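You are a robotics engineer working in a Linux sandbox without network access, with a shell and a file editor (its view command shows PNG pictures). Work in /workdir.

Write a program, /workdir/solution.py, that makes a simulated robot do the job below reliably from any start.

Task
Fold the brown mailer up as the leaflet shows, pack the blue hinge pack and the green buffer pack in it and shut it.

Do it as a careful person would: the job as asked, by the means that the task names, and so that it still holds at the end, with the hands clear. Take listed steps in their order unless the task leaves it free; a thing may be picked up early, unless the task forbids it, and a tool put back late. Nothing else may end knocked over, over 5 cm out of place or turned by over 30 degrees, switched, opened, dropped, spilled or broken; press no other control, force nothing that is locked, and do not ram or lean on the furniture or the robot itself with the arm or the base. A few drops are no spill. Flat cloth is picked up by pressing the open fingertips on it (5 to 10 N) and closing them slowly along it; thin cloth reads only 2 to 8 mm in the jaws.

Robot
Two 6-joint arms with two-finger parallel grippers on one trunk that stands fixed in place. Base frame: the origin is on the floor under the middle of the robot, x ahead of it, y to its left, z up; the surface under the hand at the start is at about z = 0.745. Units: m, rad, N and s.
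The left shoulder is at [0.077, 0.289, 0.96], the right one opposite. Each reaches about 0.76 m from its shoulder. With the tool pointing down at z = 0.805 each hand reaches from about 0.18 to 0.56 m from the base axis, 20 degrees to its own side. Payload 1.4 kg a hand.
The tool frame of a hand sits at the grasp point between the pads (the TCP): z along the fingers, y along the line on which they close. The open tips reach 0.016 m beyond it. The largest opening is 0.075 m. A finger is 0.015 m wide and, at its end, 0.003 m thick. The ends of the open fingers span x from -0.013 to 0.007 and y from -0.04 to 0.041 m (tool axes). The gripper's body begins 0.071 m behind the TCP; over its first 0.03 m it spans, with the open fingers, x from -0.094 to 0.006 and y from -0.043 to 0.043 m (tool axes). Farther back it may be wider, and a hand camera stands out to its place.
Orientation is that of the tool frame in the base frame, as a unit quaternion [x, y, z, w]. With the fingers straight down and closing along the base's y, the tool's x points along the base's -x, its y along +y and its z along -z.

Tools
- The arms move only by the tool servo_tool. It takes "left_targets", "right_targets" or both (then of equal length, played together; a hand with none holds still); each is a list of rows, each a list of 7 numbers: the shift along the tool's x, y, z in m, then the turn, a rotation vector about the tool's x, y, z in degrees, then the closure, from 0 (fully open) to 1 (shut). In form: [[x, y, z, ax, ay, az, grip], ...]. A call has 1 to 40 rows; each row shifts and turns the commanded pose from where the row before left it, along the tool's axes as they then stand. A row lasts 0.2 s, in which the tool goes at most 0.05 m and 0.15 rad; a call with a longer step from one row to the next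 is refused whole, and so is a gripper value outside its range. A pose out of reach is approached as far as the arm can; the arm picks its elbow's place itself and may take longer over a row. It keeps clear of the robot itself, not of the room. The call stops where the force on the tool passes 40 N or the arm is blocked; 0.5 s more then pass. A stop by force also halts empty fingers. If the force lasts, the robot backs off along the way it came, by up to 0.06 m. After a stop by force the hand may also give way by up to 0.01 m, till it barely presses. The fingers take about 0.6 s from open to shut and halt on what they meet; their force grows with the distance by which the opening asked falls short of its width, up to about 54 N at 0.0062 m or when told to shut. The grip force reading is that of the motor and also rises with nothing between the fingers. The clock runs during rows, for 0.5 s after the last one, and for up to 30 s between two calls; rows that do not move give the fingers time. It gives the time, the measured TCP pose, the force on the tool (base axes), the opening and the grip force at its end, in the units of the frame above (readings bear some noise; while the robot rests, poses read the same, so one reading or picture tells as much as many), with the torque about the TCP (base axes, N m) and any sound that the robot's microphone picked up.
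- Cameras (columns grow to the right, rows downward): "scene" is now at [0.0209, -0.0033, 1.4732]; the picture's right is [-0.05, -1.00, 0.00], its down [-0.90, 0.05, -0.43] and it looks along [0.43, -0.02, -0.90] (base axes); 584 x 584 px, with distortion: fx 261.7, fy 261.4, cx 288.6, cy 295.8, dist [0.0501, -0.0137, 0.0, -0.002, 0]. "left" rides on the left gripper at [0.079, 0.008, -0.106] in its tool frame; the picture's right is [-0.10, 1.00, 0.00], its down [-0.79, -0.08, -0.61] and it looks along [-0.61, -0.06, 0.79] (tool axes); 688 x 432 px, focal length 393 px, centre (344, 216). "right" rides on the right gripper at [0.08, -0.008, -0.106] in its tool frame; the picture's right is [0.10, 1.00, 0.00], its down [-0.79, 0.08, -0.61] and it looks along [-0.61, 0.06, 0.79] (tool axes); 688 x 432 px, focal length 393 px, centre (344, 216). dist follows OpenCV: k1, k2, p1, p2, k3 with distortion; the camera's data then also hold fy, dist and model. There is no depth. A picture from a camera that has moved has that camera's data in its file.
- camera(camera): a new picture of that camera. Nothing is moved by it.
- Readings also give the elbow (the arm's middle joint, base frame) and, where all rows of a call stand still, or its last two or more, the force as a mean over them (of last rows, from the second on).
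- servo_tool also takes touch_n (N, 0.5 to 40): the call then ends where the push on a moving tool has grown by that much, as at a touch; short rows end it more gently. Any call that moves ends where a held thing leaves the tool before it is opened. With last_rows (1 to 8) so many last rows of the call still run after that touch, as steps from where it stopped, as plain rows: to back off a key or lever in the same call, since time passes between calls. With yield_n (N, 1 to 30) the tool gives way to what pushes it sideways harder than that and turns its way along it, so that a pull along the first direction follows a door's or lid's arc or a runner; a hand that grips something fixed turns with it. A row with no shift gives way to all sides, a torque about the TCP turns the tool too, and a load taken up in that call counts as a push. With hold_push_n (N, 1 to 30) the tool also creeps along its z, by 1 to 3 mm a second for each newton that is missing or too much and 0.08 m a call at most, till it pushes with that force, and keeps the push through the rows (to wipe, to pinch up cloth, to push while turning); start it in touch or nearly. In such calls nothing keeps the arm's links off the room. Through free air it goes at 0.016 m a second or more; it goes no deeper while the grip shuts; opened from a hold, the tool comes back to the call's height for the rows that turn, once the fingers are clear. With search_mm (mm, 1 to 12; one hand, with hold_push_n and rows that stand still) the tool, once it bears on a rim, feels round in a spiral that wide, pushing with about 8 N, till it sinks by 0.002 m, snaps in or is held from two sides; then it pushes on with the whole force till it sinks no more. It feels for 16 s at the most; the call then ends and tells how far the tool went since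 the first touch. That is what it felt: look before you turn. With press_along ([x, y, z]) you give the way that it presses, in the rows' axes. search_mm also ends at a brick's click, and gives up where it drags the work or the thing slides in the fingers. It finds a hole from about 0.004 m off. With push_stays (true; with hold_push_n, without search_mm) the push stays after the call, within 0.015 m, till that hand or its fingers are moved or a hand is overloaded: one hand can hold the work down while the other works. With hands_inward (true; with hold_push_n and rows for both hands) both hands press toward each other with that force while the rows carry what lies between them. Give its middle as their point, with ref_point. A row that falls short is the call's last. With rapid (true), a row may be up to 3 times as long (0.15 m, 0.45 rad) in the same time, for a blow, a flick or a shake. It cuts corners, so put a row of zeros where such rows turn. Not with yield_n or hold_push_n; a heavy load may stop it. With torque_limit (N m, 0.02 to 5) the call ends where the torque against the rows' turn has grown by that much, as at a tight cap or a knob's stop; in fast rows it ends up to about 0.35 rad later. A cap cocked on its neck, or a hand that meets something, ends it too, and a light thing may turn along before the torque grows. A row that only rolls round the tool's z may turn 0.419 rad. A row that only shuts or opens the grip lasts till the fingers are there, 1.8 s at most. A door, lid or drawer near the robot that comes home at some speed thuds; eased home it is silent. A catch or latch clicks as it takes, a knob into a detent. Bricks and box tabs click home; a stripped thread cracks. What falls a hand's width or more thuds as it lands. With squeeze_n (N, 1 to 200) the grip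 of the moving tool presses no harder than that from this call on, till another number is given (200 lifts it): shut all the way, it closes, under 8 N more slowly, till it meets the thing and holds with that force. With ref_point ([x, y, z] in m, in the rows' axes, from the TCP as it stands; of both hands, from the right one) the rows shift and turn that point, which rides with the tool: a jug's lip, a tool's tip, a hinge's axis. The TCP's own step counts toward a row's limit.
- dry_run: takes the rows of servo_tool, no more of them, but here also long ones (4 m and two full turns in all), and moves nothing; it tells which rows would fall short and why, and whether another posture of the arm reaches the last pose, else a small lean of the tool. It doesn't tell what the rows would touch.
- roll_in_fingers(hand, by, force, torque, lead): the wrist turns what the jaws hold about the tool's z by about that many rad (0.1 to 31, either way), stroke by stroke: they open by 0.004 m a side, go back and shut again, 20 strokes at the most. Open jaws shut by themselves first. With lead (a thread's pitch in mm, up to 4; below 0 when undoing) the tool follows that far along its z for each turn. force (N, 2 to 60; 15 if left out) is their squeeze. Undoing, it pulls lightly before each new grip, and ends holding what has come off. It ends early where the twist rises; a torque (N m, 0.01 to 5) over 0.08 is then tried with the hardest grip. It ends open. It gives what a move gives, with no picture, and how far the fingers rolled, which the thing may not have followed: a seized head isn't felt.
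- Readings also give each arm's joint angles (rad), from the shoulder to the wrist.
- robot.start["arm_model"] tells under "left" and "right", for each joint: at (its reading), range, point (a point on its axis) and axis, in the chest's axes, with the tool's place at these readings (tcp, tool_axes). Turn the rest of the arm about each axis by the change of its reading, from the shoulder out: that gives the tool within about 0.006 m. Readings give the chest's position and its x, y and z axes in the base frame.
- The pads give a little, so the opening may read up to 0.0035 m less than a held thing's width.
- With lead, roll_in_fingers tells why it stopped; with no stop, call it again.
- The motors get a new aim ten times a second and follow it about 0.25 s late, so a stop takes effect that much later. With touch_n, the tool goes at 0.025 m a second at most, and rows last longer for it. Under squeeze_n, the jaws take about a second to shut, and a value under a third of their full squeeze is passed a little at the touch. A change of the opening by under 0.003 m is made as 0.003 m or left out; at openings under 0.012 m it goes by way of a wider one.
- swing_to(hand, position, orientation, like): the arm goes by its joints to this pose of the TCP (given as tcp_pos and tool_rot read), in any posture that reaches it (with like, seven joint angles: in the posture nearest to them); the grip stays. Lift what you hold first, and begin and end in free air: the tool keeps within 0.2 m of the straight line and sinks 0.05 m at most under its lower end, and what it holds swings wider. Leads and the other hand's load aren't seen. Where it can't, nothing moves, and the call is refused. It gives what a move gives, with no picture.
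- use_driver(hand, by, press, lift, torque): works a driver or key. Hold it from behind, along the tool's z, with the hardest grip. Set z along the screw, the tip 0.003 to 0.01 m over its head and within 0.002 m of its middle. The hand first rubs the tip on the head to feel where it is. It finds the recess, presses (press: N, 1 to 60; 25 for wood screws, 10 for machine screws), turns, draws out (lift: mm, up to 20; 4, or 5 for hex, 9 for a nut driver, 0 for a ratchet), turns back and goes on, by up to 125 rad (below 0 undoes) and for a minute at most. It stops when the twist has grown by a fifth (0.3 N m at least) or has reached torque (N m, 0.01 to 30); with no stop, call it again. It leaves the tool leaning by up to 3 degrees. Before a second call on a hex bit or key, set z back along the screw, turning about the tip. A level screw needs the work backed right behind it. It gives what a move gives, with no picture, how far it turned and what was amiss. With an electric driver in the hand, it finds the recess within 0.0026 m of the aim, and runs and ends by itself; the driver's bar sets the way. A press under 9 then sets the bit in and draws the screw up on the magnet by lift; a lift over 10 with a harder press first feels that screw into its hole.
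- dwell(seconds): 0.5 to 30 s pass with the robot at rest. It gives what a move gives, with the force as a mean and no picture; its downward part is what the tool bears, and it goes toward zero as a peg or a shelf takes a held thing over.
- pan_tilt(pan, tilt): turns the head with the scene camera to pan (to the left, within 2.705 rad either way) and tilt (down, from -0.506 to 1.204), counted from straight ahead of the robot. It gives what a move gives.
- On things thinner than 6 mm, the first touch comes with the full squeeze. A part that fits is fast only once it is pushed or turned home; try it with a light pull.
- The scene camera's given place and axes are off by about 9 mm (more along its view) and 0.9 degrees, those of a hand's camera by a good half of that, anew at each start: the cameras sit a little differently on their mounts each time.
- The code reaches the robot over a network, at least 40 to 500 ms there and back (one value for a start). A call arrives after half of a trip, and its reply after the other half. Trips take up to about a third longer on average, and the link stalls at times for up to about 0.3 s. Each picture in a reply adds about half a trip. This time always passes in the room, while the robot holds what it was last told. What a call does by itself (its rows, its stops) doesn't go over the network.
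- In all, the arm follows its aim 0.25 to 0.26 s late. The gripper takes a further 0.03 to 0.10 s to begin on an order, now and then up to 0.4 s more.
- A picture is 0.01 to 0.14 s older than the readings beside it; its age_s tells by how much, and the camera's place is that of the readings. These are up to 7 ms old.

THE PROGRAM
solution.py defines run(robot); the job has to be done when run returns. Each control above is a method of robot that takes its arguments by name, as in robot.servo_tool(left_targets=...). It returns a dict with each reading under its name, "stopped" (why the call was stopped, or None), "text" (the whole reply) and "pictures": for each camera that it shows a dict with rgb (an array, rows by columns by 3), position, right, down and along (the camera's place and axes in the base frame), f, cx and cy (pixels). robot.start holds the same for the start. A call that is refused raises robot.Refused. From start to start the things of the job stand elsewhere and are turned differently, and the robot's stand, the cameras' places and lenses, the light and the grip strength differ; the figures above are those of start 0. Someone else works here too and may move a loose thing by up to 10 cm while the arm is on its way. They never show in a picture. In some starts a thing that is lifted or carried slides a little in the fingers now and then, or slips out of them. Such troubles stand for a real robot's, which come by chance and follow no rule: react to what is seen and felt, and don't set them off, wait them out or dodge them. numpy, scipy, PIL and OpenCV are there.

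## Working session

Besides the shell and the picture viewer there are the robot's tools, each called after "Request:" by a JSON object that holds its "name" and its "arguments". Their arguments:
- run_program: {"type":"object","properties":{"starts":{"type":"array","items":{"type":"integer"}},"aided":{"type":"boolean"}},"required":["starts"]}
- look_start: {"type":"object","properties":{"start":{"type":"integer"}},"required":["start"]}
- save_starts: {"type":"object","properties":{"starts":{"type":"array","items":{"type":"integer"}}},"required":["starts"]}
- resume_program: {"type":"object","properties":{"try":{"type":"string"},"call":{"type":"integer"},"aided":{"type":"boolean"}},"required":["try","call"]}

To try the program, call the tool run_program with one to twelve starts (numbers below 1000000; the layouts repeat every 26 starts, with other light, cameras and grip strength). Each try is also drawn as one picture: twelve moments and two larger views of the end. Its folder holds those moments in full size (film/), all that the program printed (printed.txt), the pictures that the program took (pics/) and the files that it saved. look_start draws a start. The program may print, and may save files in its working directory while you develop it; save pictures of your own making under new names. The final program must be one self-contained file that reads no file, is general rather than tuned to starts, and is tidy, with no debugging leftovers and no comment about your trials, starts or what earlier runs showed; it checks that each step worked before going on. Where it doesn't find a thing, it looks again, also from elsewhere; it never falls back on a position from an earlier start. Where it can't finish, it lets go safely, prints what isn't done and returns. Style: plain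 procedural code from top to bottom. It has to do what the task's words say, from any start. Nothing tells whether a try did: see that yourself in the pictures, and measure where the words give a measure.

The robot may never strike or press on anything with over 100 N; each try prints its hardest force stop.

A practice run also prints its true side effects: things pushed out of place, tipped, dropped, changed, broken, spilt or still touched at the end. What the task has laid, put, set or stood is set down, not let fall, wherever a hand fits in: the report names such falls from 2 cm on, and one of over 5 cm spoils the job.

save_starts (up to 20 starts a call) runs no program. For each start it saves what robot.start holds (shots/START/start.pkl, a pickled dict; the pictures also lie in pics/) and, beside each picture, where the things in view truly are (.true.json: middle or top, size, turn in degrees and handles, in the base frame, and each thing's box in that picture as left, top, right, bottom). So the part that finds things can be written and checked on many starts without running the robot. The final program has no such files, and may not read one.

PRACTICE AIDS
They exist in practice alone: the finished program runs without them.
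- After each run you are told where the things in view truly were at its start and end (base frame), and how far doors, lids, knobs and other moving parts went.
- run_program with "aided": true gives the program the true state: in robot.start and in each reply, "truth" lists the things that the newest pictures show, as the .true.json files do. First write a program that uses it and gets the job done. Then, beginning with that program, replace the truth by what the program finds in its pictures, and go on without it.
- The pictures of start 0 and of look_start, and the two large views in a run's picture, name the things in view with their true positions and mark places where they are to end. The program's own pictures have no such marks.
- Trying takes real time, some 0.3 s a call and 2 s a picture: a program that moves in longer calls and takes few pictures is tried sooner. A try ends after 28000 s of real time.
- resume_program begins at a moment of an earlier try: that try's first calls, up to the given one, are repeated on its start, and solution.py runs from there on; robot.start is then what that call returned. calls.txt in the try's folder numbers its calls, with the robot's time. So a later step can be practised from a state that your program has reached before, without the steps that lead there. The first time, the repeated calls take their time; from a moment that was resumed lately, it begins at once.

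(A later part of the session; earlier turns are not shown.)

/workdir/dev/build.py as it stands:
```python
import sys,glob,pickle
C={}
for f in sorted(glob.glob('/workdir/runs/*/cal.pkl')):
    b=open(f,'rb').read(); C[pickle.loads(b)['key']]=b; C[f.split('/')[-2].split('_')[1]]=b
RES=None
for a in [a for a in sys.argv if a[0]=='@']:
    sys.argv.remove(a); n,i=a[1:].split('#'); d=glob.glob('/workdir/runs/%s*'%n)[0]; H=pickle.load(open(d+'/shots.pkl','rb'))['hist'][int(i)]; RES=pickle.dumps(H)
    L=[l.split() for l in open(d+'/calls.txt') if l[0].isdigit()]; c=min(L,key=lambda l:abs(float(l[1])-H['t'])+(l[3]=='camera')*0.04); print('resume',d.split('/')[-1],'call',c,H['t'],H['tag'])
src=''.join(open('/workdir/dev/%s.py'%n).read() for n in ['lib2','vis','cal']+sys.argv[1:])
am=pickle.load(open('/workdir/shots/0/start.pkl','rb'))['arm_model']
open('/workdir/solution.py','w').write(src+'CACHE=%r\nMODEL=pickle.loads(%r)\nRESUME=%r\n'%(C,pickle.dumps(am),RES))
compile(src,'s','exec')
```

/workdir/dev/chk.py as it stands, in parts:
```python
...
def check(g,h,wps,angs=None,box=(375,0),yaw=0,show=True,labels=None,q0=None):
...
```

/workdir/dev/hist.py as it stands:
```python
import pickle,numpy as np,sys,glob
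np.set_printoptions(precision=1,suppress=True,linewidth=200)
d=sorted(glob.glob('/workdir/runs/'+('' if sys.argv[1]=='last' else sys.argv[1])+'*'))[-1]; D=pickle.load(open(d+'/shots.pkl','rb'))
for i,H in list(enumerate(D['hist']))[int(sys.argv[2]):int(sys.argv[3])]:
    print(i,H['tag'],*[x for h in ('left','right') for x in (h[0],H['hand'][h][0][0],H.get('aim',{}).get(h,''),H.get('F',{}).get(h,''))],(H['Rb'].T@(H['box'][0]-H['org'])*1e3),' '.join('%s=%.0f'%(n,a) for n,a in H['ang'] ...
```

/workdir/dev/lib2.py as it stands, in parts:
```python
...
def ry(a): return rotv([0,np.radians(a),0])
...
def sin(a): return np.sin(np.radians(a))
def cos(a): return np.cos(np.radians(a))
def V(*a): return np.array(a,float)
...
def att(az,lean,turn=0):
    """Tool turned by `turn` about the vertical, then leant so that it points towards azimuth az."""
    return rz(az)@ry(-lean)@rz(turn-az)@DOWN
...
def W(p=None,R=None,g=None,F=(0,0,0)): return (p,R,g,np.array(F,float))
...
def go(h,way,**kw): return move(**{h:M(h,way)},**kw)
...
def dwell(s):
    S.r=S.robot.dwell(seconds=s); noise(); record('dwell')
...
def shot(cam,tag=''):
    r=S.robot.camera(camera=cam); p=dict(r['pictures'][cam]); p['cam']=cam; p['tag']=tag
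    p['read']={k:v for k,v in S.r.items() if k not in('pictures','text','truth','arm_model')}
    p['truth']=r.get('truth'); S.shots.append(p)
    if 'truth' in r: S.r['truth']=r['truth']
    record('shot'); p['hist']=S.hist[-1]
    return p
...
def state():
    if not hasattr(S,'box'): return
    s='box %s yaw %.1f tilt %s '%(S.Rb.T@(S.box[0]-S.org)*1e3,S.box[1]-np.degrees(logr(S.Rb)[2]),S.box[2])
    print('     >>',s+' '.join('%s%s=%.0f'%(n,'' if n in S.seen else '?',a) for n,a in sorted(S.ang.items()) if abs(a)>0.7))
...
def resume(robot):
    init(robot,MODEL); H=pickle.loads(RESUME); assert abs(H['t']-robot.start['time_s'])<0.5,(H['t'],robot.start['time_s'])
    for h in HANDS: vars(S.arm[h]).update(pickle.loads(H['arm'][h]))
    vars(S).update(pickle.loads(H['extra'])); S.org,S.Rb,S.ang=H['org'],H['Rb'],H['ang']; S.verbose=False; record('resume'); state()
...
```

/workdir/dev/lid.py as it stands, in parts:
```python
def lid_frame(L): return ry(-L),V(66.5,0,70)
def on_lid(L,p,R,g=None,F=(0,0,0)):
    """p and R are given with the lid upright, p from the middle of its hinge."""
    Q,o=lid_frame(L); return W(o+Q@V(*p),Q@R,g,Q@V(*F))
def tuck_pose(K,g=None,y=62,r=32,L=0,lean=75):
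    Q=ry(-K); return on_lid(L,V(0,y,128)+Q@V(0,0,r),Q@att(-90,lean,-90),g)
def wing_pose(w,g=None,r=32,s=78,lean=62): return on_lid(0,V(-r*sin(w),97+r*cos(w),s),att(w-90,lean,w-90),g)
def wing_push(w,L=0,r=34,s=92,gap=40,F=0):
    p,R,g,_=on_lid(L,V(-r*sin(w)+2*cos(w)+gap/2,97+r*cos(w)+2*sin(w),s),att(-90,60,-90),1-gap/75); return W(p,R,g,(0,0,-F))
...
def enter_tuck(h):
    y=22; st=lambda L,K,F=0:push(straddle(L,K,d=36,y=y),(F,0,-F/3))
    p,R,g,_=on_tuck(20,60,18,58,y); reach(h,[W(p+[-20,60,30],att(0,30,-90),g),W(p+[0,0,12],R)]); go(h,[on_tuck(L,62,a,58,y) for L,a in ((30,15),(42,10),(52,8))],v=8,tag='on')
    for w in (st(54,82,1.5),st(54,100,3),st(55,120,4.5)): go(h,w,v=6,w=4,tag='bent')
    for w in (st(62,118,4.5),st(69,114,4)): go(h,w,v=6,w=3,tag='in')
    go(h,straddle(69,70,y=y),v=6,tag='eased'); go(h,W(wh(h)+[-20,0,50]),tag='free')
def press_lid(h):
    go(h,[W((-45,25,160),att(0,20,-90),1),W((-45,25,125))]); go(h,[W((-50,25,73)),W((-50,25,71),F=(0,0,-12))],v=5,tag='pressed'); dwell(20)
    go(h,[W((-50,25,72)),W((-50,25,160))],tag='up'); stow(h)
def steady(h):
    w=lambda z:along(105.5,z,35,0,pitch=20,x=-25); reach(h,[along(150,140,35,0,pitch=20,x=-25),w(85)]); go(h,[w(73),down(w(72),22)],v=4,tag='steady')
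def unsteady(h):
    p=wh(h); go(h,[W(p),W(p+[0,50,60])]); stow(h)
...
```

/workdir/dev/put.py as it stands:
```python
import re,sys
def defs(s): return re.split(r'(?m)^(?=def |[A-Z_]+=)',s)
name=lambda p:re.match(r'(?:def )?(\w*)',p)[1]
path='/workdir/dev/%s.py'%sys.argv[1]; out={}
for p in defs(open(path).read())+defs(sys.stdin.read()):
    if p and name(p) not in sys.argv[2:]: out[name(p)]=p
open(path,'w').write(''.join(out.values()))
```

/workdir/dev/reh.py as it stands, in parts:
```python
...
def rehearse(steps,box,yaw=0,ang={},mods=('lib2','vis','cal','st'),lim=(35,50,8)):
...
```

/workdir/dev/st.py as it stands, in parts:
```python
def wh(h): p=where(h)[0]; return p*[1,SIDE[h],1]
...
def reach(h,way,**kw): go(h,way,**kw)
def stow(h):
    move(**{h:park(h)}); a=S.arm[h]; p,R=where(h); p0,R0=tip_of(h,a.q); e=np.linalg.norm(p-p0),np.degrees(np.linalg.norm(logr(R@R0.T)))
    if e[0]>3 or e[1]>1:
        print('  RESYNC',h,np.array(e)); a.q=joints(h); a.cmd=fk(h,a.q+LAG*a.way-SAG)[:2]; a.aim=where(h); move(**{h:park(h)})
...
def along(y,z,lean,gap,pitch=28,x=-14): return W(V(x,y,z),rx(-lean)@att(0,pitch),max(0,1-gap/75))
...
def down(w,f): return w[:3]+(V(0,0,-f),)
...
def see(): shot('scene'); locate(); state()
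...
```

```bash
cd /workdir; python3 dev/put.py lid <<E
def wing_squeeze(w,r=38,s=92):
    gap=r*sin(w)+4.5; return W(V(66.5+1.5-gap/2,97+r*cos(w),70+s),att(-90,60,-90),1-gap/75)
def fold_wing(h,top=153):
    go(h,[wing_pose(0,0.4,r=110),wing_pose(0)]); go(h,W(g=1),tag='wing')
    go(h,[wing_pose(w) for w in (20,40,60,80,100)],v=12,tag='folded'); dwell(5)
    go(h,[wing_pose(w) for w in (75,55)],v=12); go(h,W(g=0.6)); go(h,wing_pose(50,r=105),tag='free')
    p,R,g,_=wing_push(20); go(h,[W(p+[-20,70,10],R,g),W(p+[0,40,0]),W(p+[0,5,0])])
    go(h,[wing_push(w) for w in (40,60,80,100,120)],v=10,tag='pushed')
    go(h,[wing_squeeze(w) for w in (130,140,top)],v=8,tag='squeezed'); dwell(8); state()
    go(h,[wing_squeeze(135),wing_push(110,gap=44),wing_push(80,gap=46)],v=10,tag='eased'); go(h,W(wing_push(80)[0]+[0,80,20]),tag='free'); stow(h)
def fold_tuck(h,top=110):
    reach(h,[tuck_pose(0,0.4,y=170),tuck_pose(0)]); go(h,W(g=1),tag='tuck')
    go(h,[tuck_pose(k,L=-k/7) for k in (20,40,60,80,top)],v=12,tag='folded'); dwell(8)
    go(h,[tuck_pose(k,L=l) for k,l in ((80,-4),(60,3))],v=12); go(h,W(g=0.5)); go(h,tuck_pose(60,y=170),tag='free')
def tip_lid(L,s=100,y=40): return on_lid(L,V(4,y,s),ry(L)@att(-90,55,-90),1)
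def lower_lid(h):
    go(h,[W(tip_lid(-8)[0]+[10,130,20],tip_lid(0)[1],1),W(tip_lid(-8)[0]+[0,60,0]),tip_lid(-8)])
    for L in (10,25,40,55,70): go(h,tip_lid(L),v=10,tag='lid %d'%L)
    dwell(10); go(h,[tip_lid(L) for L in (55,35)]+[W(tip_lid(35)[0]+[0,90,50])],tag='free')
E
python3 - <<E
import sys; sys.path.insert(0,'dev')
import reh,chk,off
reh.rehearse("steady('right'); fold_tuck('left'); fold_wing('left'); unsteady('right'); steady('left'); fold_wing('right'); lower_lid('right'); stow('right')",(420,0),mods=('lib2','vis','cal','st','lid'))
g=off.lib('lib2','vis','cal','st','lid')
A=dict(F=90,B=90,lO=90,lT=90,lI=90,rO=90,rT=90,rI=90,lfe=90,rfe=90,lbe=90,rbe=90,Tuck=58)
chk.check(g,'left',[g['wing_push'](w) for w in (40,80,120)]+[g['wing_squeeze'](w) for w in (130,153)],[dict(A,lW=w) for w in (55,80,120,130,153)],box=(420,0))
chk.check(g,'left',[g['tip_lid'](L) for L in (-8,10,25,40,55,70)],[dict(A,lW=90,rW=90,Lid=max(0,L)) for L in (-8,10,25,40,55,70)],box=(420,0))
chk.check(g,'left',[g['along'](105.5,72,35,0,pitch=20,x=-25)]*3,[dict(A,lW=w,Lid=L) for w,L in ((0,0),(90,0),(90,70))],box=(420,0))
E
```

```text
0 [ 66. 124. 162.] err 0 0 q [  5.  35.  84.  52.  30. -79.] z fing 157 body 137 plate 249 {'lW': '4tip'}
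1 [ 53. 105. 162.] err 0 0 q [  8.  32.  89.  45.  31. -74.] z fing 157 body 137 plate 253 {'Lid': '5tip', 'lW': '-2tip'}
2 [ 56.  82. 162.] err 0 0 q [ 11.  32.  89.  40.  32. -68.] z fing 157 body 137 plate 252 {'Lid': '8tip', 'Tuck': '2f1', 'lW': '-2tip'}
3 [ 51.  73. 162.] err 0 0 q [ 13.  31.  91.  37.  32. -66.] z fing 157 body 137 plate 248 {'Lid': '-0tip', 'Tuck': '-3f2', 'lW': '-1tip'}
4 [ 57.  63. 162.] err 0 0 q [ 14.  32.  89.  36.  33. -64.] z fing 157 body 137 plate 251 {'Lid': '-0tip', 'Tuck': '-7f2', 'lW': '-0f1'}
0 [ 84.  40. 168.] err 0 0 q [ 17.  39.  74.  44.  38. -62.] z fing 164 body 156 plate 250 {'Lid': '-3f3', 'Tuck': '-3f3', 'lW': '7f3'}
1 [ 53.  40. 169.] err 0 0 q [ 18.  32.  86.  38.  39. -60.] z fing 164 body 157 plate 246 {'Lid': '-6f1', 'Tuck': '-6f2', 'lW': '9f4'}
2 [ 28.  40. 162.] err 0 0 q [ 19.  27.  95.  32.  39. -59.] z fing 157 body 150 plate 229 {'Lid': '-2f2', 'Tuck': '-2f2', 'lW': '11f4'}
3 [  5.  40. 149.] err 0 0 q [ 20.  24. 104.  26.  40. -57.] z fing 144 body 137 plate 210 {'Lid': '-2tip', 'Tuck': '3f2'}
4 [-13.  40. 131.] err 0 0 q [ 21.  22. 111.  19.  40. -56.] z fing 126 body 119 plate 191 {'Lid': '-2tip', 'Tuck': '8f2'}
5 [-26.  40. 108.] err 0 0 q [ 22.  22. 117.  13.  41. -55.] z fing 103 body 96 plate 171 {'Lid': '-2tip'}
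0 [-25. 106.  72.] err 0 0 q [ 16.  19. 129.   0.  65.  29.] z fing 69 body 108 plate 95 {'lfe': '2tip', 'lO': '-1tip', 'lT': '-1tip', 'lI': '1tip', 'lW': '3f3'}
1 [-25. 106.  72.] err 0 0 q [ 16.  19. 129.   0.  65.  29.] z fing 69 body 108 plate 95 {'lfe': '2tip', 'lO': '-1tip', 'lT': '-1tip', 'lI': '1tip'}
2 [-25. 106.  72.] err 0 0 q [ 16.  19. 129.   0.  65.  29.] z fing 69 body 108 plate 95 {'lfe': '2tip', 'lO': '-1tip', 'lT': '-1tip', 'lI': '1tip', 'lW': '3tip'}
```

```bash
cd /workdir; python3 dev/put.py lid <<E
def wing_push(w,L=0,r=34,s=74,gap=40,F=0):
    p,R,g,_=on_lid(L,V(-r*sin(w)+2*cos(w)+gap/2,97+r*cos(w)+2*sin(w),s),att(-90,68,-90),1-gap/75); return W(p,R,g,(0,0,-F))
def wing_squeeze(w,r=36,s=74):
    gap=r*sin(w)+5; return W(V(66.5+1.5-gap/2,97+r*cos(w),70+s),att(-90,68,-90),1-gap/75)
def tip_lid(L,s=100,y=30): return on_lid(L,V(5,y,s),ry(L)@att(-112,52,-112),1)
def steady(h):
    w=lambda z:along(105.5,z,35,0,pitch=20,x=-30); reach(h,[along(150,140,35,0,pitch=20,x=-30),w(85)]); go(h,[w(73),down(w(72),22)],v=4,tag='steady')
E
python3 - <<E
import sys; sys.path.insert(0,'dev')
import reh,chk,off
reh.rehearse("steady('right'); fold_tuck('left'); fold_wing('left'); unsteady('right'); steady('left'); fold_wing('right'); lower_lid('right'); stow('right')",(420,0),mods=('lib2','vis','cal','st','lid'))
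g=off.lib('lib2','vis','cal','st','lid')
A=dict(F=90,B=90,lO=90,lT=90,lI=90,rO=90,rT=90,rI=90,lfe=90,rfe=90,lbe=90,rbe=90,Tuck=58)
chk.check(g,'left',[g['wing_push'](w) for w in (40,80,120)]+[g['wing_squeeze'](w) for w in (130,153)],[dict(A,lW=w) for w in (55,80,120,130,153)],box=(420,0))
chk.check(g,'left',[g['tip_lid'](L) for L in (-8,10,25,40,55,70)],[dict(A,lW=90,rW=90,Lid=max(0,L)) for L in (-8,10,25,40,55,70)],box=(420,0))
E
python3 dev/build.py st lid e18 @046#31
```

```text
(420, 0) lower_lid  right [ 85. -30. 168.] plate 152 hands 167 table 163 ik 1 10
0 [ 66. 124. 144.] err 0 0 q [  3.  38.  88.  46.  22. -82.] z fing 138 body 98 plate 227 {'lW': '4tip'}
1 [ 53. 105. 144.] err 0 0 q [  6.  34.  95.  37.  23. -75.] z fing 138 body 98 plate 232 {'Lid': '5tip', 'lW': '-2tip'}
2 [ 56.  82. 144.] err 0 0 q [  9.  34.  96.  29.  24. -67.] z fing 138 body 98 plate 232 {'Lid': '8tip', 'Tuck': '9f1', 'lW': '-1tip'}
3 [ 52.  74. 144.] err 0 0 q [ 10.  33.  98.  26.  24. -64.] z fing 138 body 98 plate 233 {'Lid': '-0tip', 'Tuck': '2f1', 'lW': '-1tip'}
4 [ 57.  65. 144.] err 0 0 q [ 11.  34.  96.  24.  25. -62.] z fing 138 body 98 plate 231 {'Lid': '-0tip', 'Tuck': '-3f2', 'lW': '-0f1'}
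0 [ 85.  30. 168.] err 0 4 q [ 18.  62.  30.  86.  38. -91.] z fing 164 body 164 plate 190 {'Lid': '10tip', 'Tuck': '10tip'}
1 [ 54.  30. 169.] err 0 0 q [ 19.  56.  41.  86.  38. -94.] z fing 165 body 165 plate 214 {'Lid': '0tip', 'Tuck': '2tip'}
2 [ 29.  30. 163.] err 0 0 q [ 21.  47.  60.  75.  38. -92.] z fing 158 body 159 plate 241 {'Lid': '0tip', 'Tuck': '8tip'}
3 [  6.  30. 150.] err 0 0 q [ 22.  41.  73.  67.  38. -91.] z fing 145 body 146 plate 227 {'Lid': '0tip'}
4 [-13.  30. 131.] err 0 0 q [ 22.  38.  83.  59.  38. -89.] z fing 127 body 127 plate 209 {'Lid': '-0tip'}
5 [-26.  30. 109.] err 0 0 q [ 23.  36.  90.  52.  38. -88.] z fing 104 body 105 plate 195 {'Lid': '-1tip'}
resume 046_start2 call ['257', '656.0', 's', 'servo_tool'] 656.0 shot
```

```bash
cd /workdir; sed -i 's/ry(L)@att(-112,52,-112)/ry(L)@att(-104,56,-104)/; s/def wing_push(w,L=0,r=34,s=74/def wing_push(w,L=0,r=34,s=70/; s/def wing_squeeze(w,r=36,s=74)/def wing_squeeze(w,r=36,s=70)/' dev/lid.py; python3 dev/build.py st lid e18 @046#31; sed -n 1,8p runs/046_start2/calls.txt; grep -n "65[0-9]\." runs/046_start2/calls.txt
```

```text
resume 046_start2 call ['257', '656.0', 's', 'servo_tool'] 656.0 shot
1 3.7 s servo_tool
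2 8.9 s servo_tool
3 10.9 s servo_tool
4 16.1 s servo_tool
5 17.5 s servo_tool
6 19.8 s servo_tool
7 21.3 s dwell
8 22.1 s servo_tool
256:256 651.8 s servo_tool
257:257 656.0 s servo_tool
258:258 656.1 s camera
```

Request:
{"name": "resume_program", "arguments": {"try": "046_start2", "call": 257, "aided": true}}

```text
start 2: the program ran to its end; ended at 826 s after 53 calls; force stops 0; side effects: spares mailer left roll is still touched; picture: runs/051_start2/film.png
truly, at the start (base frame, m): brown mailer middle [0.375, -0.025, 0.746], turned -90.0 degrees; blue hinge pack middle [0.44, 0.312, 0.755], turned 83.0 degrees; brown mailer inside top [0.379, -0.025, 0.748], turned -90.0 degrees; green buffer pack middle [0.389, -0.379, 0.754], turned -79.0 degrees; brown mailer left front ear middle [0.276, 0.11, 0.746], turned to -0.0 degrees (shut 90.0, open 0.0); brown mailer right front ear middle [0.276, -0.16, 0.746], turned to -0.0 degrees (shut 90.0, open 0.0); brown mailer front wall middle [0.275, -0.025, 0.746], turned to 0.0 degrees (shut 90.0, open 0.0); brown mailer left outer wall middle [0.375, 0.117, 0.746], turned to 0.0 degrees (shut 90.0, open 0.0); brown mailer right outer wall middle [0.375, -0.167, 0.746], turned to 0.0 degrees (shut 90.0, open 0.0); brown mailer right wall top middle [0.375, -0.205, 0.746], turned to 0.0 degrees (shut 90.0, open 0.0); brown mailer left wall top middle [0.375, 0.155, 0.746], turned to 0.0 degrees (shut 90.0, open 0.0); brown mailer right inner wall middle [0.375, -0.242, 0.746], turned to 0.0 degrees (shut 90.0, open 0.0); brown mailer left inner wall middle [0.375, 0.192, 0.746], turned to 0.0 degrees (shut 90.0, open 0.0); brown mailer right back ear middle [0.474, -0.16, 0.746], turned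 to 0.0 degrees (shut 90.0, open 0.0); brown mailer left back ear middle [0.474, 0.11, 0.746], turned to 0.0 degrees (shut 90.0, open 0.0); brown mailer back wall middle [0.476, -0.025, 0.746], turned to -0.0 degrees (shut 90.0, open 0.0)
truly, at the end (base frame, m): brown mailer middle [0.41, -0.002, 0.746], turned -92.0 degrees; blue hinge pack middle [0.415, 0.036, 0.758], turned 88.0 degrees; brown mailer inside top [0.414, -0.002, 0.748], turned -92.0 degrees; green buffer pack middle [0.424, -0.041, 0.758], turned -92.0 degrees; brown mailer left wall top middle [0.414, 0.102, 0.814], turned to 94.1 degrees (shut 90.0, open 0.0); brown mailer left lid wing middle [0.42, 0.096, 0.854], turned to 87.9 degrees (shut 90.0, open 0.0); brown mailer left outer wall middle [0.414, 0.106, 0.781], turned to 90.3 degrees (shut 90.0, open 0.0); brown mailer left inner wall middle [0.414, 0.099, 0.78], turned to 86.3 degrees (shut 90.0, open 0.0); brown mailer front wall middle [0.343, 0.001, 0.78], turned to 89.5 degrees (shut 90.0, open 0.0); brown mailer lid middle [0.438, -0.003, 0.868], turned to 33.8 degrees (shut 90.0, open 0.0); brown mailer tuck flap middle [0.37, 0.0, 0.922], turned to 53.4 degrees (shut 90.0, open 0.0); brown mailer back wall middle [0.476, -0.005, 0.781], turned to 91.0 degrees (shut 90.0, open 0.0); brown mailer right lid wing middle [0.413, -0.101, 0.854], turned to 86.6 degrees (shut 90.0, open 0.0); brown mailer right wall top middle [0.406, -0.107, 0.815], turned to 89.8 degrees (shut 90.0, open 0.0); brown mailer right inner wall middle [0.406, -0.103, 0.781], turned to 89.6 degrees (shut 90.0, open 0.0); brown mailer right outer wall middle [0.406, -0.11, 0.781], turned to 89.6 degrees (shut 90.0, open 0.0)
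truly, parts that move: brown mailer left front ear turns from 90 (shut) to 0 (open) degrees: -0 at the start, -0 to -0 on the way, -0 at the end; brown mailer right front ear turns from 90 (shut) to 0 (open) degrees: -0 at the start, -0 to 90 on the way, 89.6 at the end; brown mailer front wall turns from 90 (shut) to 0 (open) degrees: 0 at the start, 0 to 89.5 on the way, 89.5 at the end; brown mailer left outer wall turns from 90 (shut) to 0 (open) degrees: 0 at the start, 0 to 90.4 on the way, 90.3 at the end; brown mailer right outer wall turns from 90 (shut) to 0 (open) degrees: 0 at the start, 0 to 90.4 on the way, 89.6 at the end; brown mailer right wall top turns from 90 (shut) to 0 (open) degrees: 0 at the start, 0 to 89.9 on the way, 89.8 at the end; brown mailer left wall top turns from 90 (shut) to 0 (open) degrees: 0 at the start, 0 to 94.1 on the way, 94.1 at the end; brown mailer right inner wall turns from 90 (shut) to 0 (open) degrees: 0 at the start, 0 to 89.6 on the way, 89.6 at the end
```

```bash
cd /workdir; dev/l.sh | cut -c1-170
```

```text
== /workdir/runs/051_start2
#3 steady t=663 r at [-37 -110 66] err [-7 -4 -6] 2 F [-1 -1 23] op 0
#5 tuck t=670 l at [64 62 232] err [-2 0 2] 0 F [1 0 0] op 2 | box=0 0 1 0 0
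#6 folded t=675 l at [66 60 192] err [-3 -2 1] 1 F [-3 0 1] op 2 | B=86 Lid=-6 Tuck=104 box=3 -1 1 -1 0
#10 free t=688 l at [40 170 217] err [1 0 3] 1 F [-1 0 1] op 37 | B=91 Lid=1 Tuck=57 box=3 -1 0 -1 0
#12 wing t=694 l at [66 128 149] err [0 -1 1] 1 F [1 1 -0] op 2 | box=3 -1 1 -1 0
#13 folded t=699 l at [34 91 152] err [-1 -1 4] 1 F [-3 3 2] op 2 | box=2 0 0 -1 0 lW=99
#17 free t=710 l at [-14 164 152] err [0 -1 4] 1 F [1 -1 -0] op 30 | lW=56
#19 pushed t=716 l at [53 86 137] err [-3 5 -3] 1 F [-2 2 2] op 39 | Lid=-1 lW=110
#20 squeezed t=718 l at [60 75 138] err [2 10 -2] 2 F [-2 3 0] op 22 | box=2 0 1 -1 0 lW=141 | box=2 -1 1 -1 0
#22 eased t=728 l at [56 105 141] err [-1 0 1] 0 F [-2 0 0] op 44 | box=2 -1 0 -1 0 lW=84
#23 free t=729 l at [52 185 160] err [-1 0 0] 0 F [-2 -1 -0] op 44 | box=0 0 0 -0 0
#29 steady t=747 l at [-39 108 66] err [-9 3 -6] 2 F [-1 0 23] op 0
#31 wing t=753 r at [65 -127 150] err [-2 2 2] 0 F [0 0 0] op 2 | box=0 0 1 -0 0
#32 folded t=759 r at [34 -91 151] err [-1 0 3] 1 F [-3 -3 2] op 2 | Tuck=54 box=0 0 0 -0 0 rW=98
#36 free t=770 r at [-13 -164 152] err [1 0 4] 1 F [2 1 0] op 30 | box=-1 -0 0 -0 0 rW=54
#38 pushed t=776 r at [53 -85 137] err [-3 -3 -3] 1 F [-3 -2 0] op 39 | box=0 0 1 -0 0 rW=114
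#39 squeezed t=777 r at [57 -71 138] err [0 -6 -2] 2 F [-1 -3 0] op 22 | rW=145
#41 eased t=788 r at [56 -104 141] err [0 1 1] 0 F [-2 0 0] op 47 | box=0 0 0 -0 0 rW=86
#42 free t=789 r at [52 -184 160] err [-1 1 0] 1 F [-1 1 -0] op 47
 IK short right 0 [95.4 -160. 188.3] [0.4 5.7] [1.4 48. 53.9 86.3 34.7 -102.5]
#45 lid 10 t=803 r at [57 -28 171] err [3 2 2] 1 F [4 0 -0] op 0 | Lid=5
#46 lid 25 t=804 r at [42 -28 169] err [13 2 6] 4 F [5 0 1] op 0 | Lid=12
#47 lid 40 t=805 r at [23 -28 162] err [17 2 12] 5 F [4 -1 2] op 0 | Lid=24
#48 lid 55 t=806 r at [19 -26 157] err [32 4 25] 9 F [4 -2 3] op 0 | Lid=27 lI=86 lT=94
#49 lid 70 t=808 r at [-12 -25 125] err [14 5 16] 5 F [2 0 3] op 0 | Lid=56 lW=89 rW=88
#51 free t=821 r at [12 -120 208] err [-1 0 3] 1 F [0 0 -2] op 0 | Lid=34
```

```bash
cd /workdir; cat > dev/e18.py <<E
def main(robot):
    resume(robot); h='right'; enter_tuck(h); press_lid(h); state(); unsteady('left'); see(); dwell(30); state(); dwell(30); dwell(30); dwell(30); state()
E
python3 dev/hist.py 051 50 60 | cut -c1-20; python3 dev/build.py st lid e18 @051#54
```

```text
50 dwell l [-39.3 10
51 free l [-39.3 107
52  l [-39.3 107.8  
53 shot l [-39.3 107Traceback (most recent call last):
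  File "/workdir/dev/build.py", line 7, in <module>
    sys.argv.remove(a); n,i=a[1:].split('#'); d=glob.glob('/workdir/runs/%s*'%n)[0]; H=pickle.load(open(d+'/shots.pkl','rb'))['hist'][int(i)]; RES=pickle.dumps(H)
                                                                                       ~~~~~~~~~~~~~~~~~~~~~~~~~~~~~~~~~~~~~~~~~~~~~~^^^^^^^^
IndexError: list index out of range
```

```bash
cd /workdir; python3 dev/build.py st lid e18 @051#53
```

```text
resume 051_start2 call ['309', '825.8', 's', 'servo_tool'] 825.8 shot
```

Request:
{"name": "resume_program", "arguments": {"try": "051_start2", "call": 309, "aided": true}}

```text
start 2: the program ran to its end; ended at 1005 s after 21 calls; force stops 0; side effects: none; picture: runs/052_start2/film.png
truly, at the start (base frame, m): brown mailer middle [0.375, -0.025, 0.746], turned -90.0 degrees; blue hinge pack middle [0.44, 0.312, 0.755], turned 83.0 degrees; brown mailer inside top [0.379, -0.025, 0.748], turned -90.0 degrees; green buffer pack middle [0.389, -0.379, 0.754], turned -79.0 degrees; brown mailer left front ear middle [0.276, 0.11, 0.746], turned to -0.0 degrees (shut 90.0, open 0.0); brown mailer right front ear middle [0.276, -0.16, 0.746], turned to -0.0 degrees (shut 90.0, open 0.0); brown mailer front wall middle [0.275, -0.025, 0.746], turned to 0.0 degrees (shut 90.0, open 0.0); brown mailer left outer wall middle [0.375, 0.117, 0.746], turned to 0.0 degrees (shut 90.0, open 0.0); brown mailer right outer wall middle [0.375, -0.167, 0.746], turned to 0.0 degrees (shut 90.0, open 0.0); brown mailer right wall top middle [0.375, -0.205, 0.746], turned to 0.0 degrees (shut 90.0, open 0.0); brown mailer left wall top middle [0.375, 0.155, 0.746], turned to 0.0 degrees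 (shut 90.0, open 0.0); brown mailer right inner wall middle [0.375, -0.242, 0.746], turned to 0.0 degrees (shut 90.0, open 0.0); brown mailer left inner wall middle [0.375, 0.192, 0.746], turned to 0.0 degrees (shut 90.0, open 0.0); brown mailer right back ear middle [0.474, -0.16, 0.746], turned to 0.0 degrees (shut 90.0, open 0.0); brown mailer left back ear middle [0.474, 0.11, 0.746], turned to 0.0 degrees (shut 90.0, open 0.0); brown mailer back wall middle [0.476, -0.025, 0.746], turned to -0.0 degrees (shut 90.0, open 0.0)
truly, at the end (base frame, m): brown mailer middle [0.411, -0.002, 0.746], turned -92.0 degrees; blue hinge pack middle [0.416, 0.036, 0.758], turned 88.0 degrees; brown mailer inside top [0.415, -0.002, 0.748], turned -92.0 degrees; green buffer pack middle [0.426, -0.041, 0.757], turned -92.0 degrees; brown mailer left lid wing middle [0.428, 0.098, 0.861], turned to 83.5 degrees (shut 90.0, open 0.0); brown mailer right lid wing middle [0.422, -0.101, 0.861], turned to 85.8 degrees (shut 90.0, open 0.0); brown mailer left wall top middle [0.414, 0.103, 0.814], turned to 93.1 degrees (shut 90.0, open 0.0); brown mailer right wall top middle [0.408, -0.107, 0.815], turned to 89.7 degrees (shut 90.0, open 0.0); brown mailer left front ear middle [0.378, 0.104, 0.78], turned to 89.6 degrees (shut 90.0, open 0.0); brown mailer left outer wall middle [0.414, 0.107, 0.781], turned to 89.6 degrees (shut 90.0, open 0.0); brown mailer right outer wall middle [0.408, -0.11, 0.781], turned to 89.6 degrees (shut 90.0, open 0.0); brown mailer left inner wall middle [0.414, 0.099, 0.781], turned to 86.3 degrees (shut 90.0, open 0.0); brown mailer right inner wall middle [0.408, -0.103, 0.781], turned to 89.7 degrees (shut 90.0, open 0.0); brown mailer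 tuck flap middle [0.387, -0.001, 0.926], turned to 65.9 degrees (shut 90.0, open 0.0); brown mailer front wall middle [0.344, 0.0, 0.78], turned to 89.3 degrees (shut 90.0, open 0.0); brown mailer lid middle [0.448, -0.003, 0.872], turned to 29.1 degrees (shut 90.0, open 0.0)
truly, parts that move: brown mailer left front ear turns from 90 (shut) to 0 (open) degrees: -0 at the start, -0 to 90 on the way, 89.6 at the end; brown mailer right front ear turns from 90 (shut) to 0 (open) degrees: -0 at the start, -0 to -0 on the way, -0 at the end; brown mailer front wall turns from 90 (shut) to 0 (open) degrees: 0 at the start, 0 to 89.5 on the way, 89.3 at the end; brown mailer left outer wall turns from 90 (shut) to 0 (open) degrees: 0 at the start, 0 to 90.4 on the way, 89.6 at the end; brown mailer right outer wall turns from 90 (shut) to 0 (open) degrees: 0 at the start, 0 to 90.4 on the way, 89.6 at the end; brown mailer right wall top turns from 90 (shut) to 0 (open) degrees: 0 at the start, 0 to 89.9 on the way, 89.7 at the end; brown mailer left wall top turns from 90 (shut) to 0 (open) degrees: 0 at the start, 0 to 94.1 on the way, 93.1 at the end; brown mailer right inner wall turns from 90 (shut) to 0 (open) degrees: 0 at the start, 0 to 89.7 on the way, 89.7 at the end
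```

```bash
cd /workdir; dev/l.sh | cut -c1-170
```

```text
== /workdir/runs/052_start2
#2 on t=834 r at [-40 -20 144] err [0 2 4] 1 F [1 2 1] op 57 | Lid=51 Tuck=62
#3 bent t=836 r at [-37 -20 129] err [0 2 5] 1 F [-3 1 2] op 54 | Lid=54 Tuck=81
#4 bent t=837 r at [-35 -20 126] err [-3 2 5] 1 F [-2 0 3] op 46 | Lid=56 Tuck=95
#5 bent t=838 r at [-28 -21 126] err [-1 1 9] 1 F [-3 1 3] op 37 | Tuck=117 box=1 0 0 -0 0
#6 in t=840 r at [-33 -21 112] err [0 1 7] 1 F [-2 0 2] op 37 | Lid=64 Tuck=119
#7 in t=841 r at [-36 -21 100] err [2 1 8] 1 F [-5 -1 4] op 40 | Lid=67 Tuck=116 rW=89
#8 eased t=843 r at [-43 -19 107] err [6 3 8] 2 F [0 -1 2] op 55 | Lid=63 Tuck=102
#9 free t=844 r at [-64 -20 161] err [-1 -1 4] 1 F [-2 -2 -0] op 55 | Lid=36 Tuck=74 rW=87
#11 pressed t=849 r at [-63 -26 62] err [-13 -1 -9] 3 F [0 0 8] op 0 | F=88 Lid=50 Tuck=103
#13 up t=872 r at [-54 -24 162] err [-4 1 2] 1 F [-1 -1 -1] op 0 | Lid=28 Tuck=63 lW=86 | B=89 Tuck=66 lW=84 | box=0 0 0 -0 0
```

```bash
cd /workdir; python3 dev/put.py lid <<E
def on_top(L,pitch,gap,y,F,e=32):
    Q,o=lid_frame(L); R=att(0,pitch,-90); return W(o+Q@V(1.5,y,128-e)-R[:,1]*gap/2,R,1-gap/75,(0,0,-F))
def close_lid(h,y=22):
    go(h,[on_top(72,35,48,y,4),on_top(76,18,55,y,4),on_top(80,0,58,y,4)],v=6,w=4,tag='pivot'); go(h,[on_top(90,0,58,y,4),on_top(91,0,58,y,10)],v=5,tag='pressed'); dwell(25)
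    go(h,[on_top(90,0,58,y,0),on_top(80,0,58,y,0)],v=4,tag='eased'); go(h,W(wh(h)+[0,0,90]),tag='up'); stow(h)
E
cat > dev/e18.py <<E
def main(robot):
    resume(robot); h='right'; close_lid(h); state(); unsteady('left'); see(); dwell(30); shot('scene'); state(); dwell(30); dwell(30); dwell(30); shot('scene'); state()
E
python3 dev/build.py st lid e18 @052#7
```

```text
resume 052_start2 call ['316', '840.8', 's', 'servo_tool'] 840.8 in
```

Request:
{"name": "resume_program", "arguments": {"try": "052_start2", "call": 316, "aided": true}}

```text
start 2: the program ran to its end; ended at 1008 s after 15 calls; force stops 0; side effects: none; picture: runs/053_start2/film.png
truly, at the start (base frame, m): brown mailer middle [0.375, -0.025, 0.746], turned -90.0 degrees; blue hinge pack middle [0.44, 0.312, 0.755], turned 83.0 degrees; brown mailer inside top [0.379, -0.025, 0.748], turned -90.0 degrees; green buffer pack middle [0.389, -0.379, 0.754], turned -79.0 degrees; brown mailer left front ear middle [0.276, 0.11, 0.746], turned to -0.0 degrees (shut 90.0, open 0.0); brown mailer right front ear middle [0.276, -0.16, 0.746], turned to -0.0 degrees (shut 90.0, open 0.0); brown mailer front wall middle [0.275, -0.025, 0.746], turned to 0.0 degrees (shut 90.0, open 0.0); brown mailer left outer wall middle [0.375, 0.117, 0.746], turned to 0.0 degrees (shut 90.0, open 0.0); brown mailer right outer wall middle [0.375, -0.167, 0.746], turned to 0.0 degrees (shut 90.0, open 0.0); brown mailer right wall top middle [0.375, -0.205, 0.746], turned to 0.0 degrees (shut 90.0, open 0.0); brown mailer left wall top middle [0.375, 0.155, 0.746], turned to 0.0 degrees (shut 90.0, open 0.0); brown mailer right inner wall middle [0.375, -0.242, 0.746], turned to 0.0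 degrees (shut 90.0, open 0.0); brown mailer left inner wall middle [0.375, 0.192, 0.746], turned to 0.0 degrees (shut 90.0, open 0.0); brown mailer right back ear middle [0.474, -0.16, 0.746], turned to 0.0 degrees (shut 90.0, open 0.0); brown mailer left back ear middle [0.474, 0.11, 0.746], turned to 0.0 degrees (shut 90.0, open 0.0); brown mailer back wall middle [0.476, -0.025, 0.746], turned to -0.0 degrees (shut 90.0, open 0.0)
truly, at the end (base frame, m): brown mailer middle [0.411, -0.002, 0.746], turned -92.0 degrees; blue hinge pack middle [0.416, 0.036, 0.758], turned 88.0 degrees; green buffer pack middle [0.426, -0.041, 0.757], turned -92.0 degrees; brown mailer left wall top middle [0.414, 0.103, 0.814], turned to 93.5 degrees (shut 90.0, open 0.0); brown mailer left front ear middle [0.378, 0.104, 0.78], turned to 89.6 degrees (shut 90.0, open 0.0); brown mailer right wall top middle [0.408, -0.107, 0.815], turned to 89.7 degrees (shut 90.0, open 0.0); brown mailer left outer wall middle [0.414, 0.107, 0.781], turned to 89.6 degrees (shut 90.0, open 0.0); brown mailer right outer wall middle [0.408, -0.11, 0.781], turned to 89.6 degrees (shut 90.0, open 0.0); brown mailer left inner wall middle [0.414, 0.1, 0.781], turned to 86.2 degrees (shut 90.0, open 0.0); brown mailer left lid wing middle [0.414, 0.096, 0.787], turned to 88.7 degrees (shut 90.0, open 0.0); brown mailer right inner wall middle [0.408, -0.103, 0.781], turned to 89.7 degrees (shut 90.0, open 0.0); brown mailer right lid wing middle [0.408, -0.099, 0.787], turned to 89.1 degrees (shut 90.0, open 0.0); brown mailer front wall middle [0.344, 0.0, 0.78], turned to 89.3 degrees (shut 90.0, open 0.0); brown mailer tuck flap middle [0.347, 0.0, 0.779], turned to 88.7 degrees (shut 90.0,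 open 0.0); brown mailer lid middle [0.411, -0.002, 0.812], turned to 90.9 degrees (shut 90.0, open 0.0)
truly, parts that move: brown mailer left front ear turns from 90 (shut) to 0 (open) degrees: -0 at the start, -0 to 89.9 on the way, 89.6 at the end; brown mailer right front ear turns from 90 (shut) to 0 (open) degrees: -0 at the start, -0 to -0 on the way, -0 at the end; brown mailer front wall turns from 90 (shut) to 0 (open) degrees: 0 at the start, 0 to 89.5 on the way, 89.3 at the end; brown mailer left outer wall turns from 90 (shut) to 0 (open) degrees: 0 at the start, 0 to 90.3 on the way, 89.6 at the end; brown mailer right outer wall turns from 90 (shut) to 0 (open) degrees: 0 at the start, 0 to 89.6 on the way, 89.6 at the end; brown mailer right wall top turns from 90 (shut) to 0 (open) degrees: 0 at the start, 0 to 89.8 on the way, 89.7 at the end; brown mailer left wall top turns from 90 (shut) to 0 (open) degrees: 0 at the start, 0 to 94.1 on the way, 93.5 at the end; brown mailer right inner wall turns from 90 (shut) to 0 (open) degrees: 0 at the start, 0 to 89.7 on the way, 89.7 at the end
```

```bash
cd /workdir; dev/l.sh | cut -c1-170; tail -4 runs/053*/log.txt
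```

```text
== /workdir/runs/053_start2
#1 pivot t=844 r at [-56 -20 87] err [1 2 -2] 1 F [-2 -2 1] op 58 | Lid=80 Tuck=98
#2 pressed t=846 r at [-58 -19 69] err [1 3 -1] 1 F [0 0 12] op 58 | Lid=91 Tuck=89
#4 eased t=874 r at [-57 -23 91] err [-1 -1 3] 1 F [-1 -2 -2] op 58
#5 up t=875 r at [-58 -25 182] err [-1 -2 0] 1 F [-2 -3 -2] op 58 | box=0 0 0 -0 0
     >> box [1. 0. 0.] yaw -0.0 tilt 0 B=91 F=89 Lid=91 Tuck=89 lI=86 lO=90 lT=94 lW=88 lbe?=90 lfe=90 rI=90 rO?=90 rT=90 rW=89 rbe?=90 rfe?=90
     >> box [0. 0. 0.] yaw -0.0 tilt 0 B?=91 F=89 Lid=91 Tuck=89 lI=86 lO=90 lT=94 lW=89 lbe?=90 lfe=90 rI=90 rO=90 rT=90 rW=89 rbe?=90 rfe?=90
     >> box [0. 0. 0.] yaw -0.0 tilt 0 B?=91 F=89 Lid=91 Tuck=89 lI=86 lO=90 lT=94 lW=89 lbe?=90 lfe=90 rI=90 rO=90 rT=90 rW=89 rbe?=90 rfe?=90
     >> box [0. 0. 0.] yaw -0.0 tilt 0 B?=91 F=89 Lid=91 Tuck=89 lI=86 lO=90 lT=94 lW=89 lbe?=90 lfe=90 rI=90 rO=90 rT=90 rW=89 rbe?=90 rfe?=90
```

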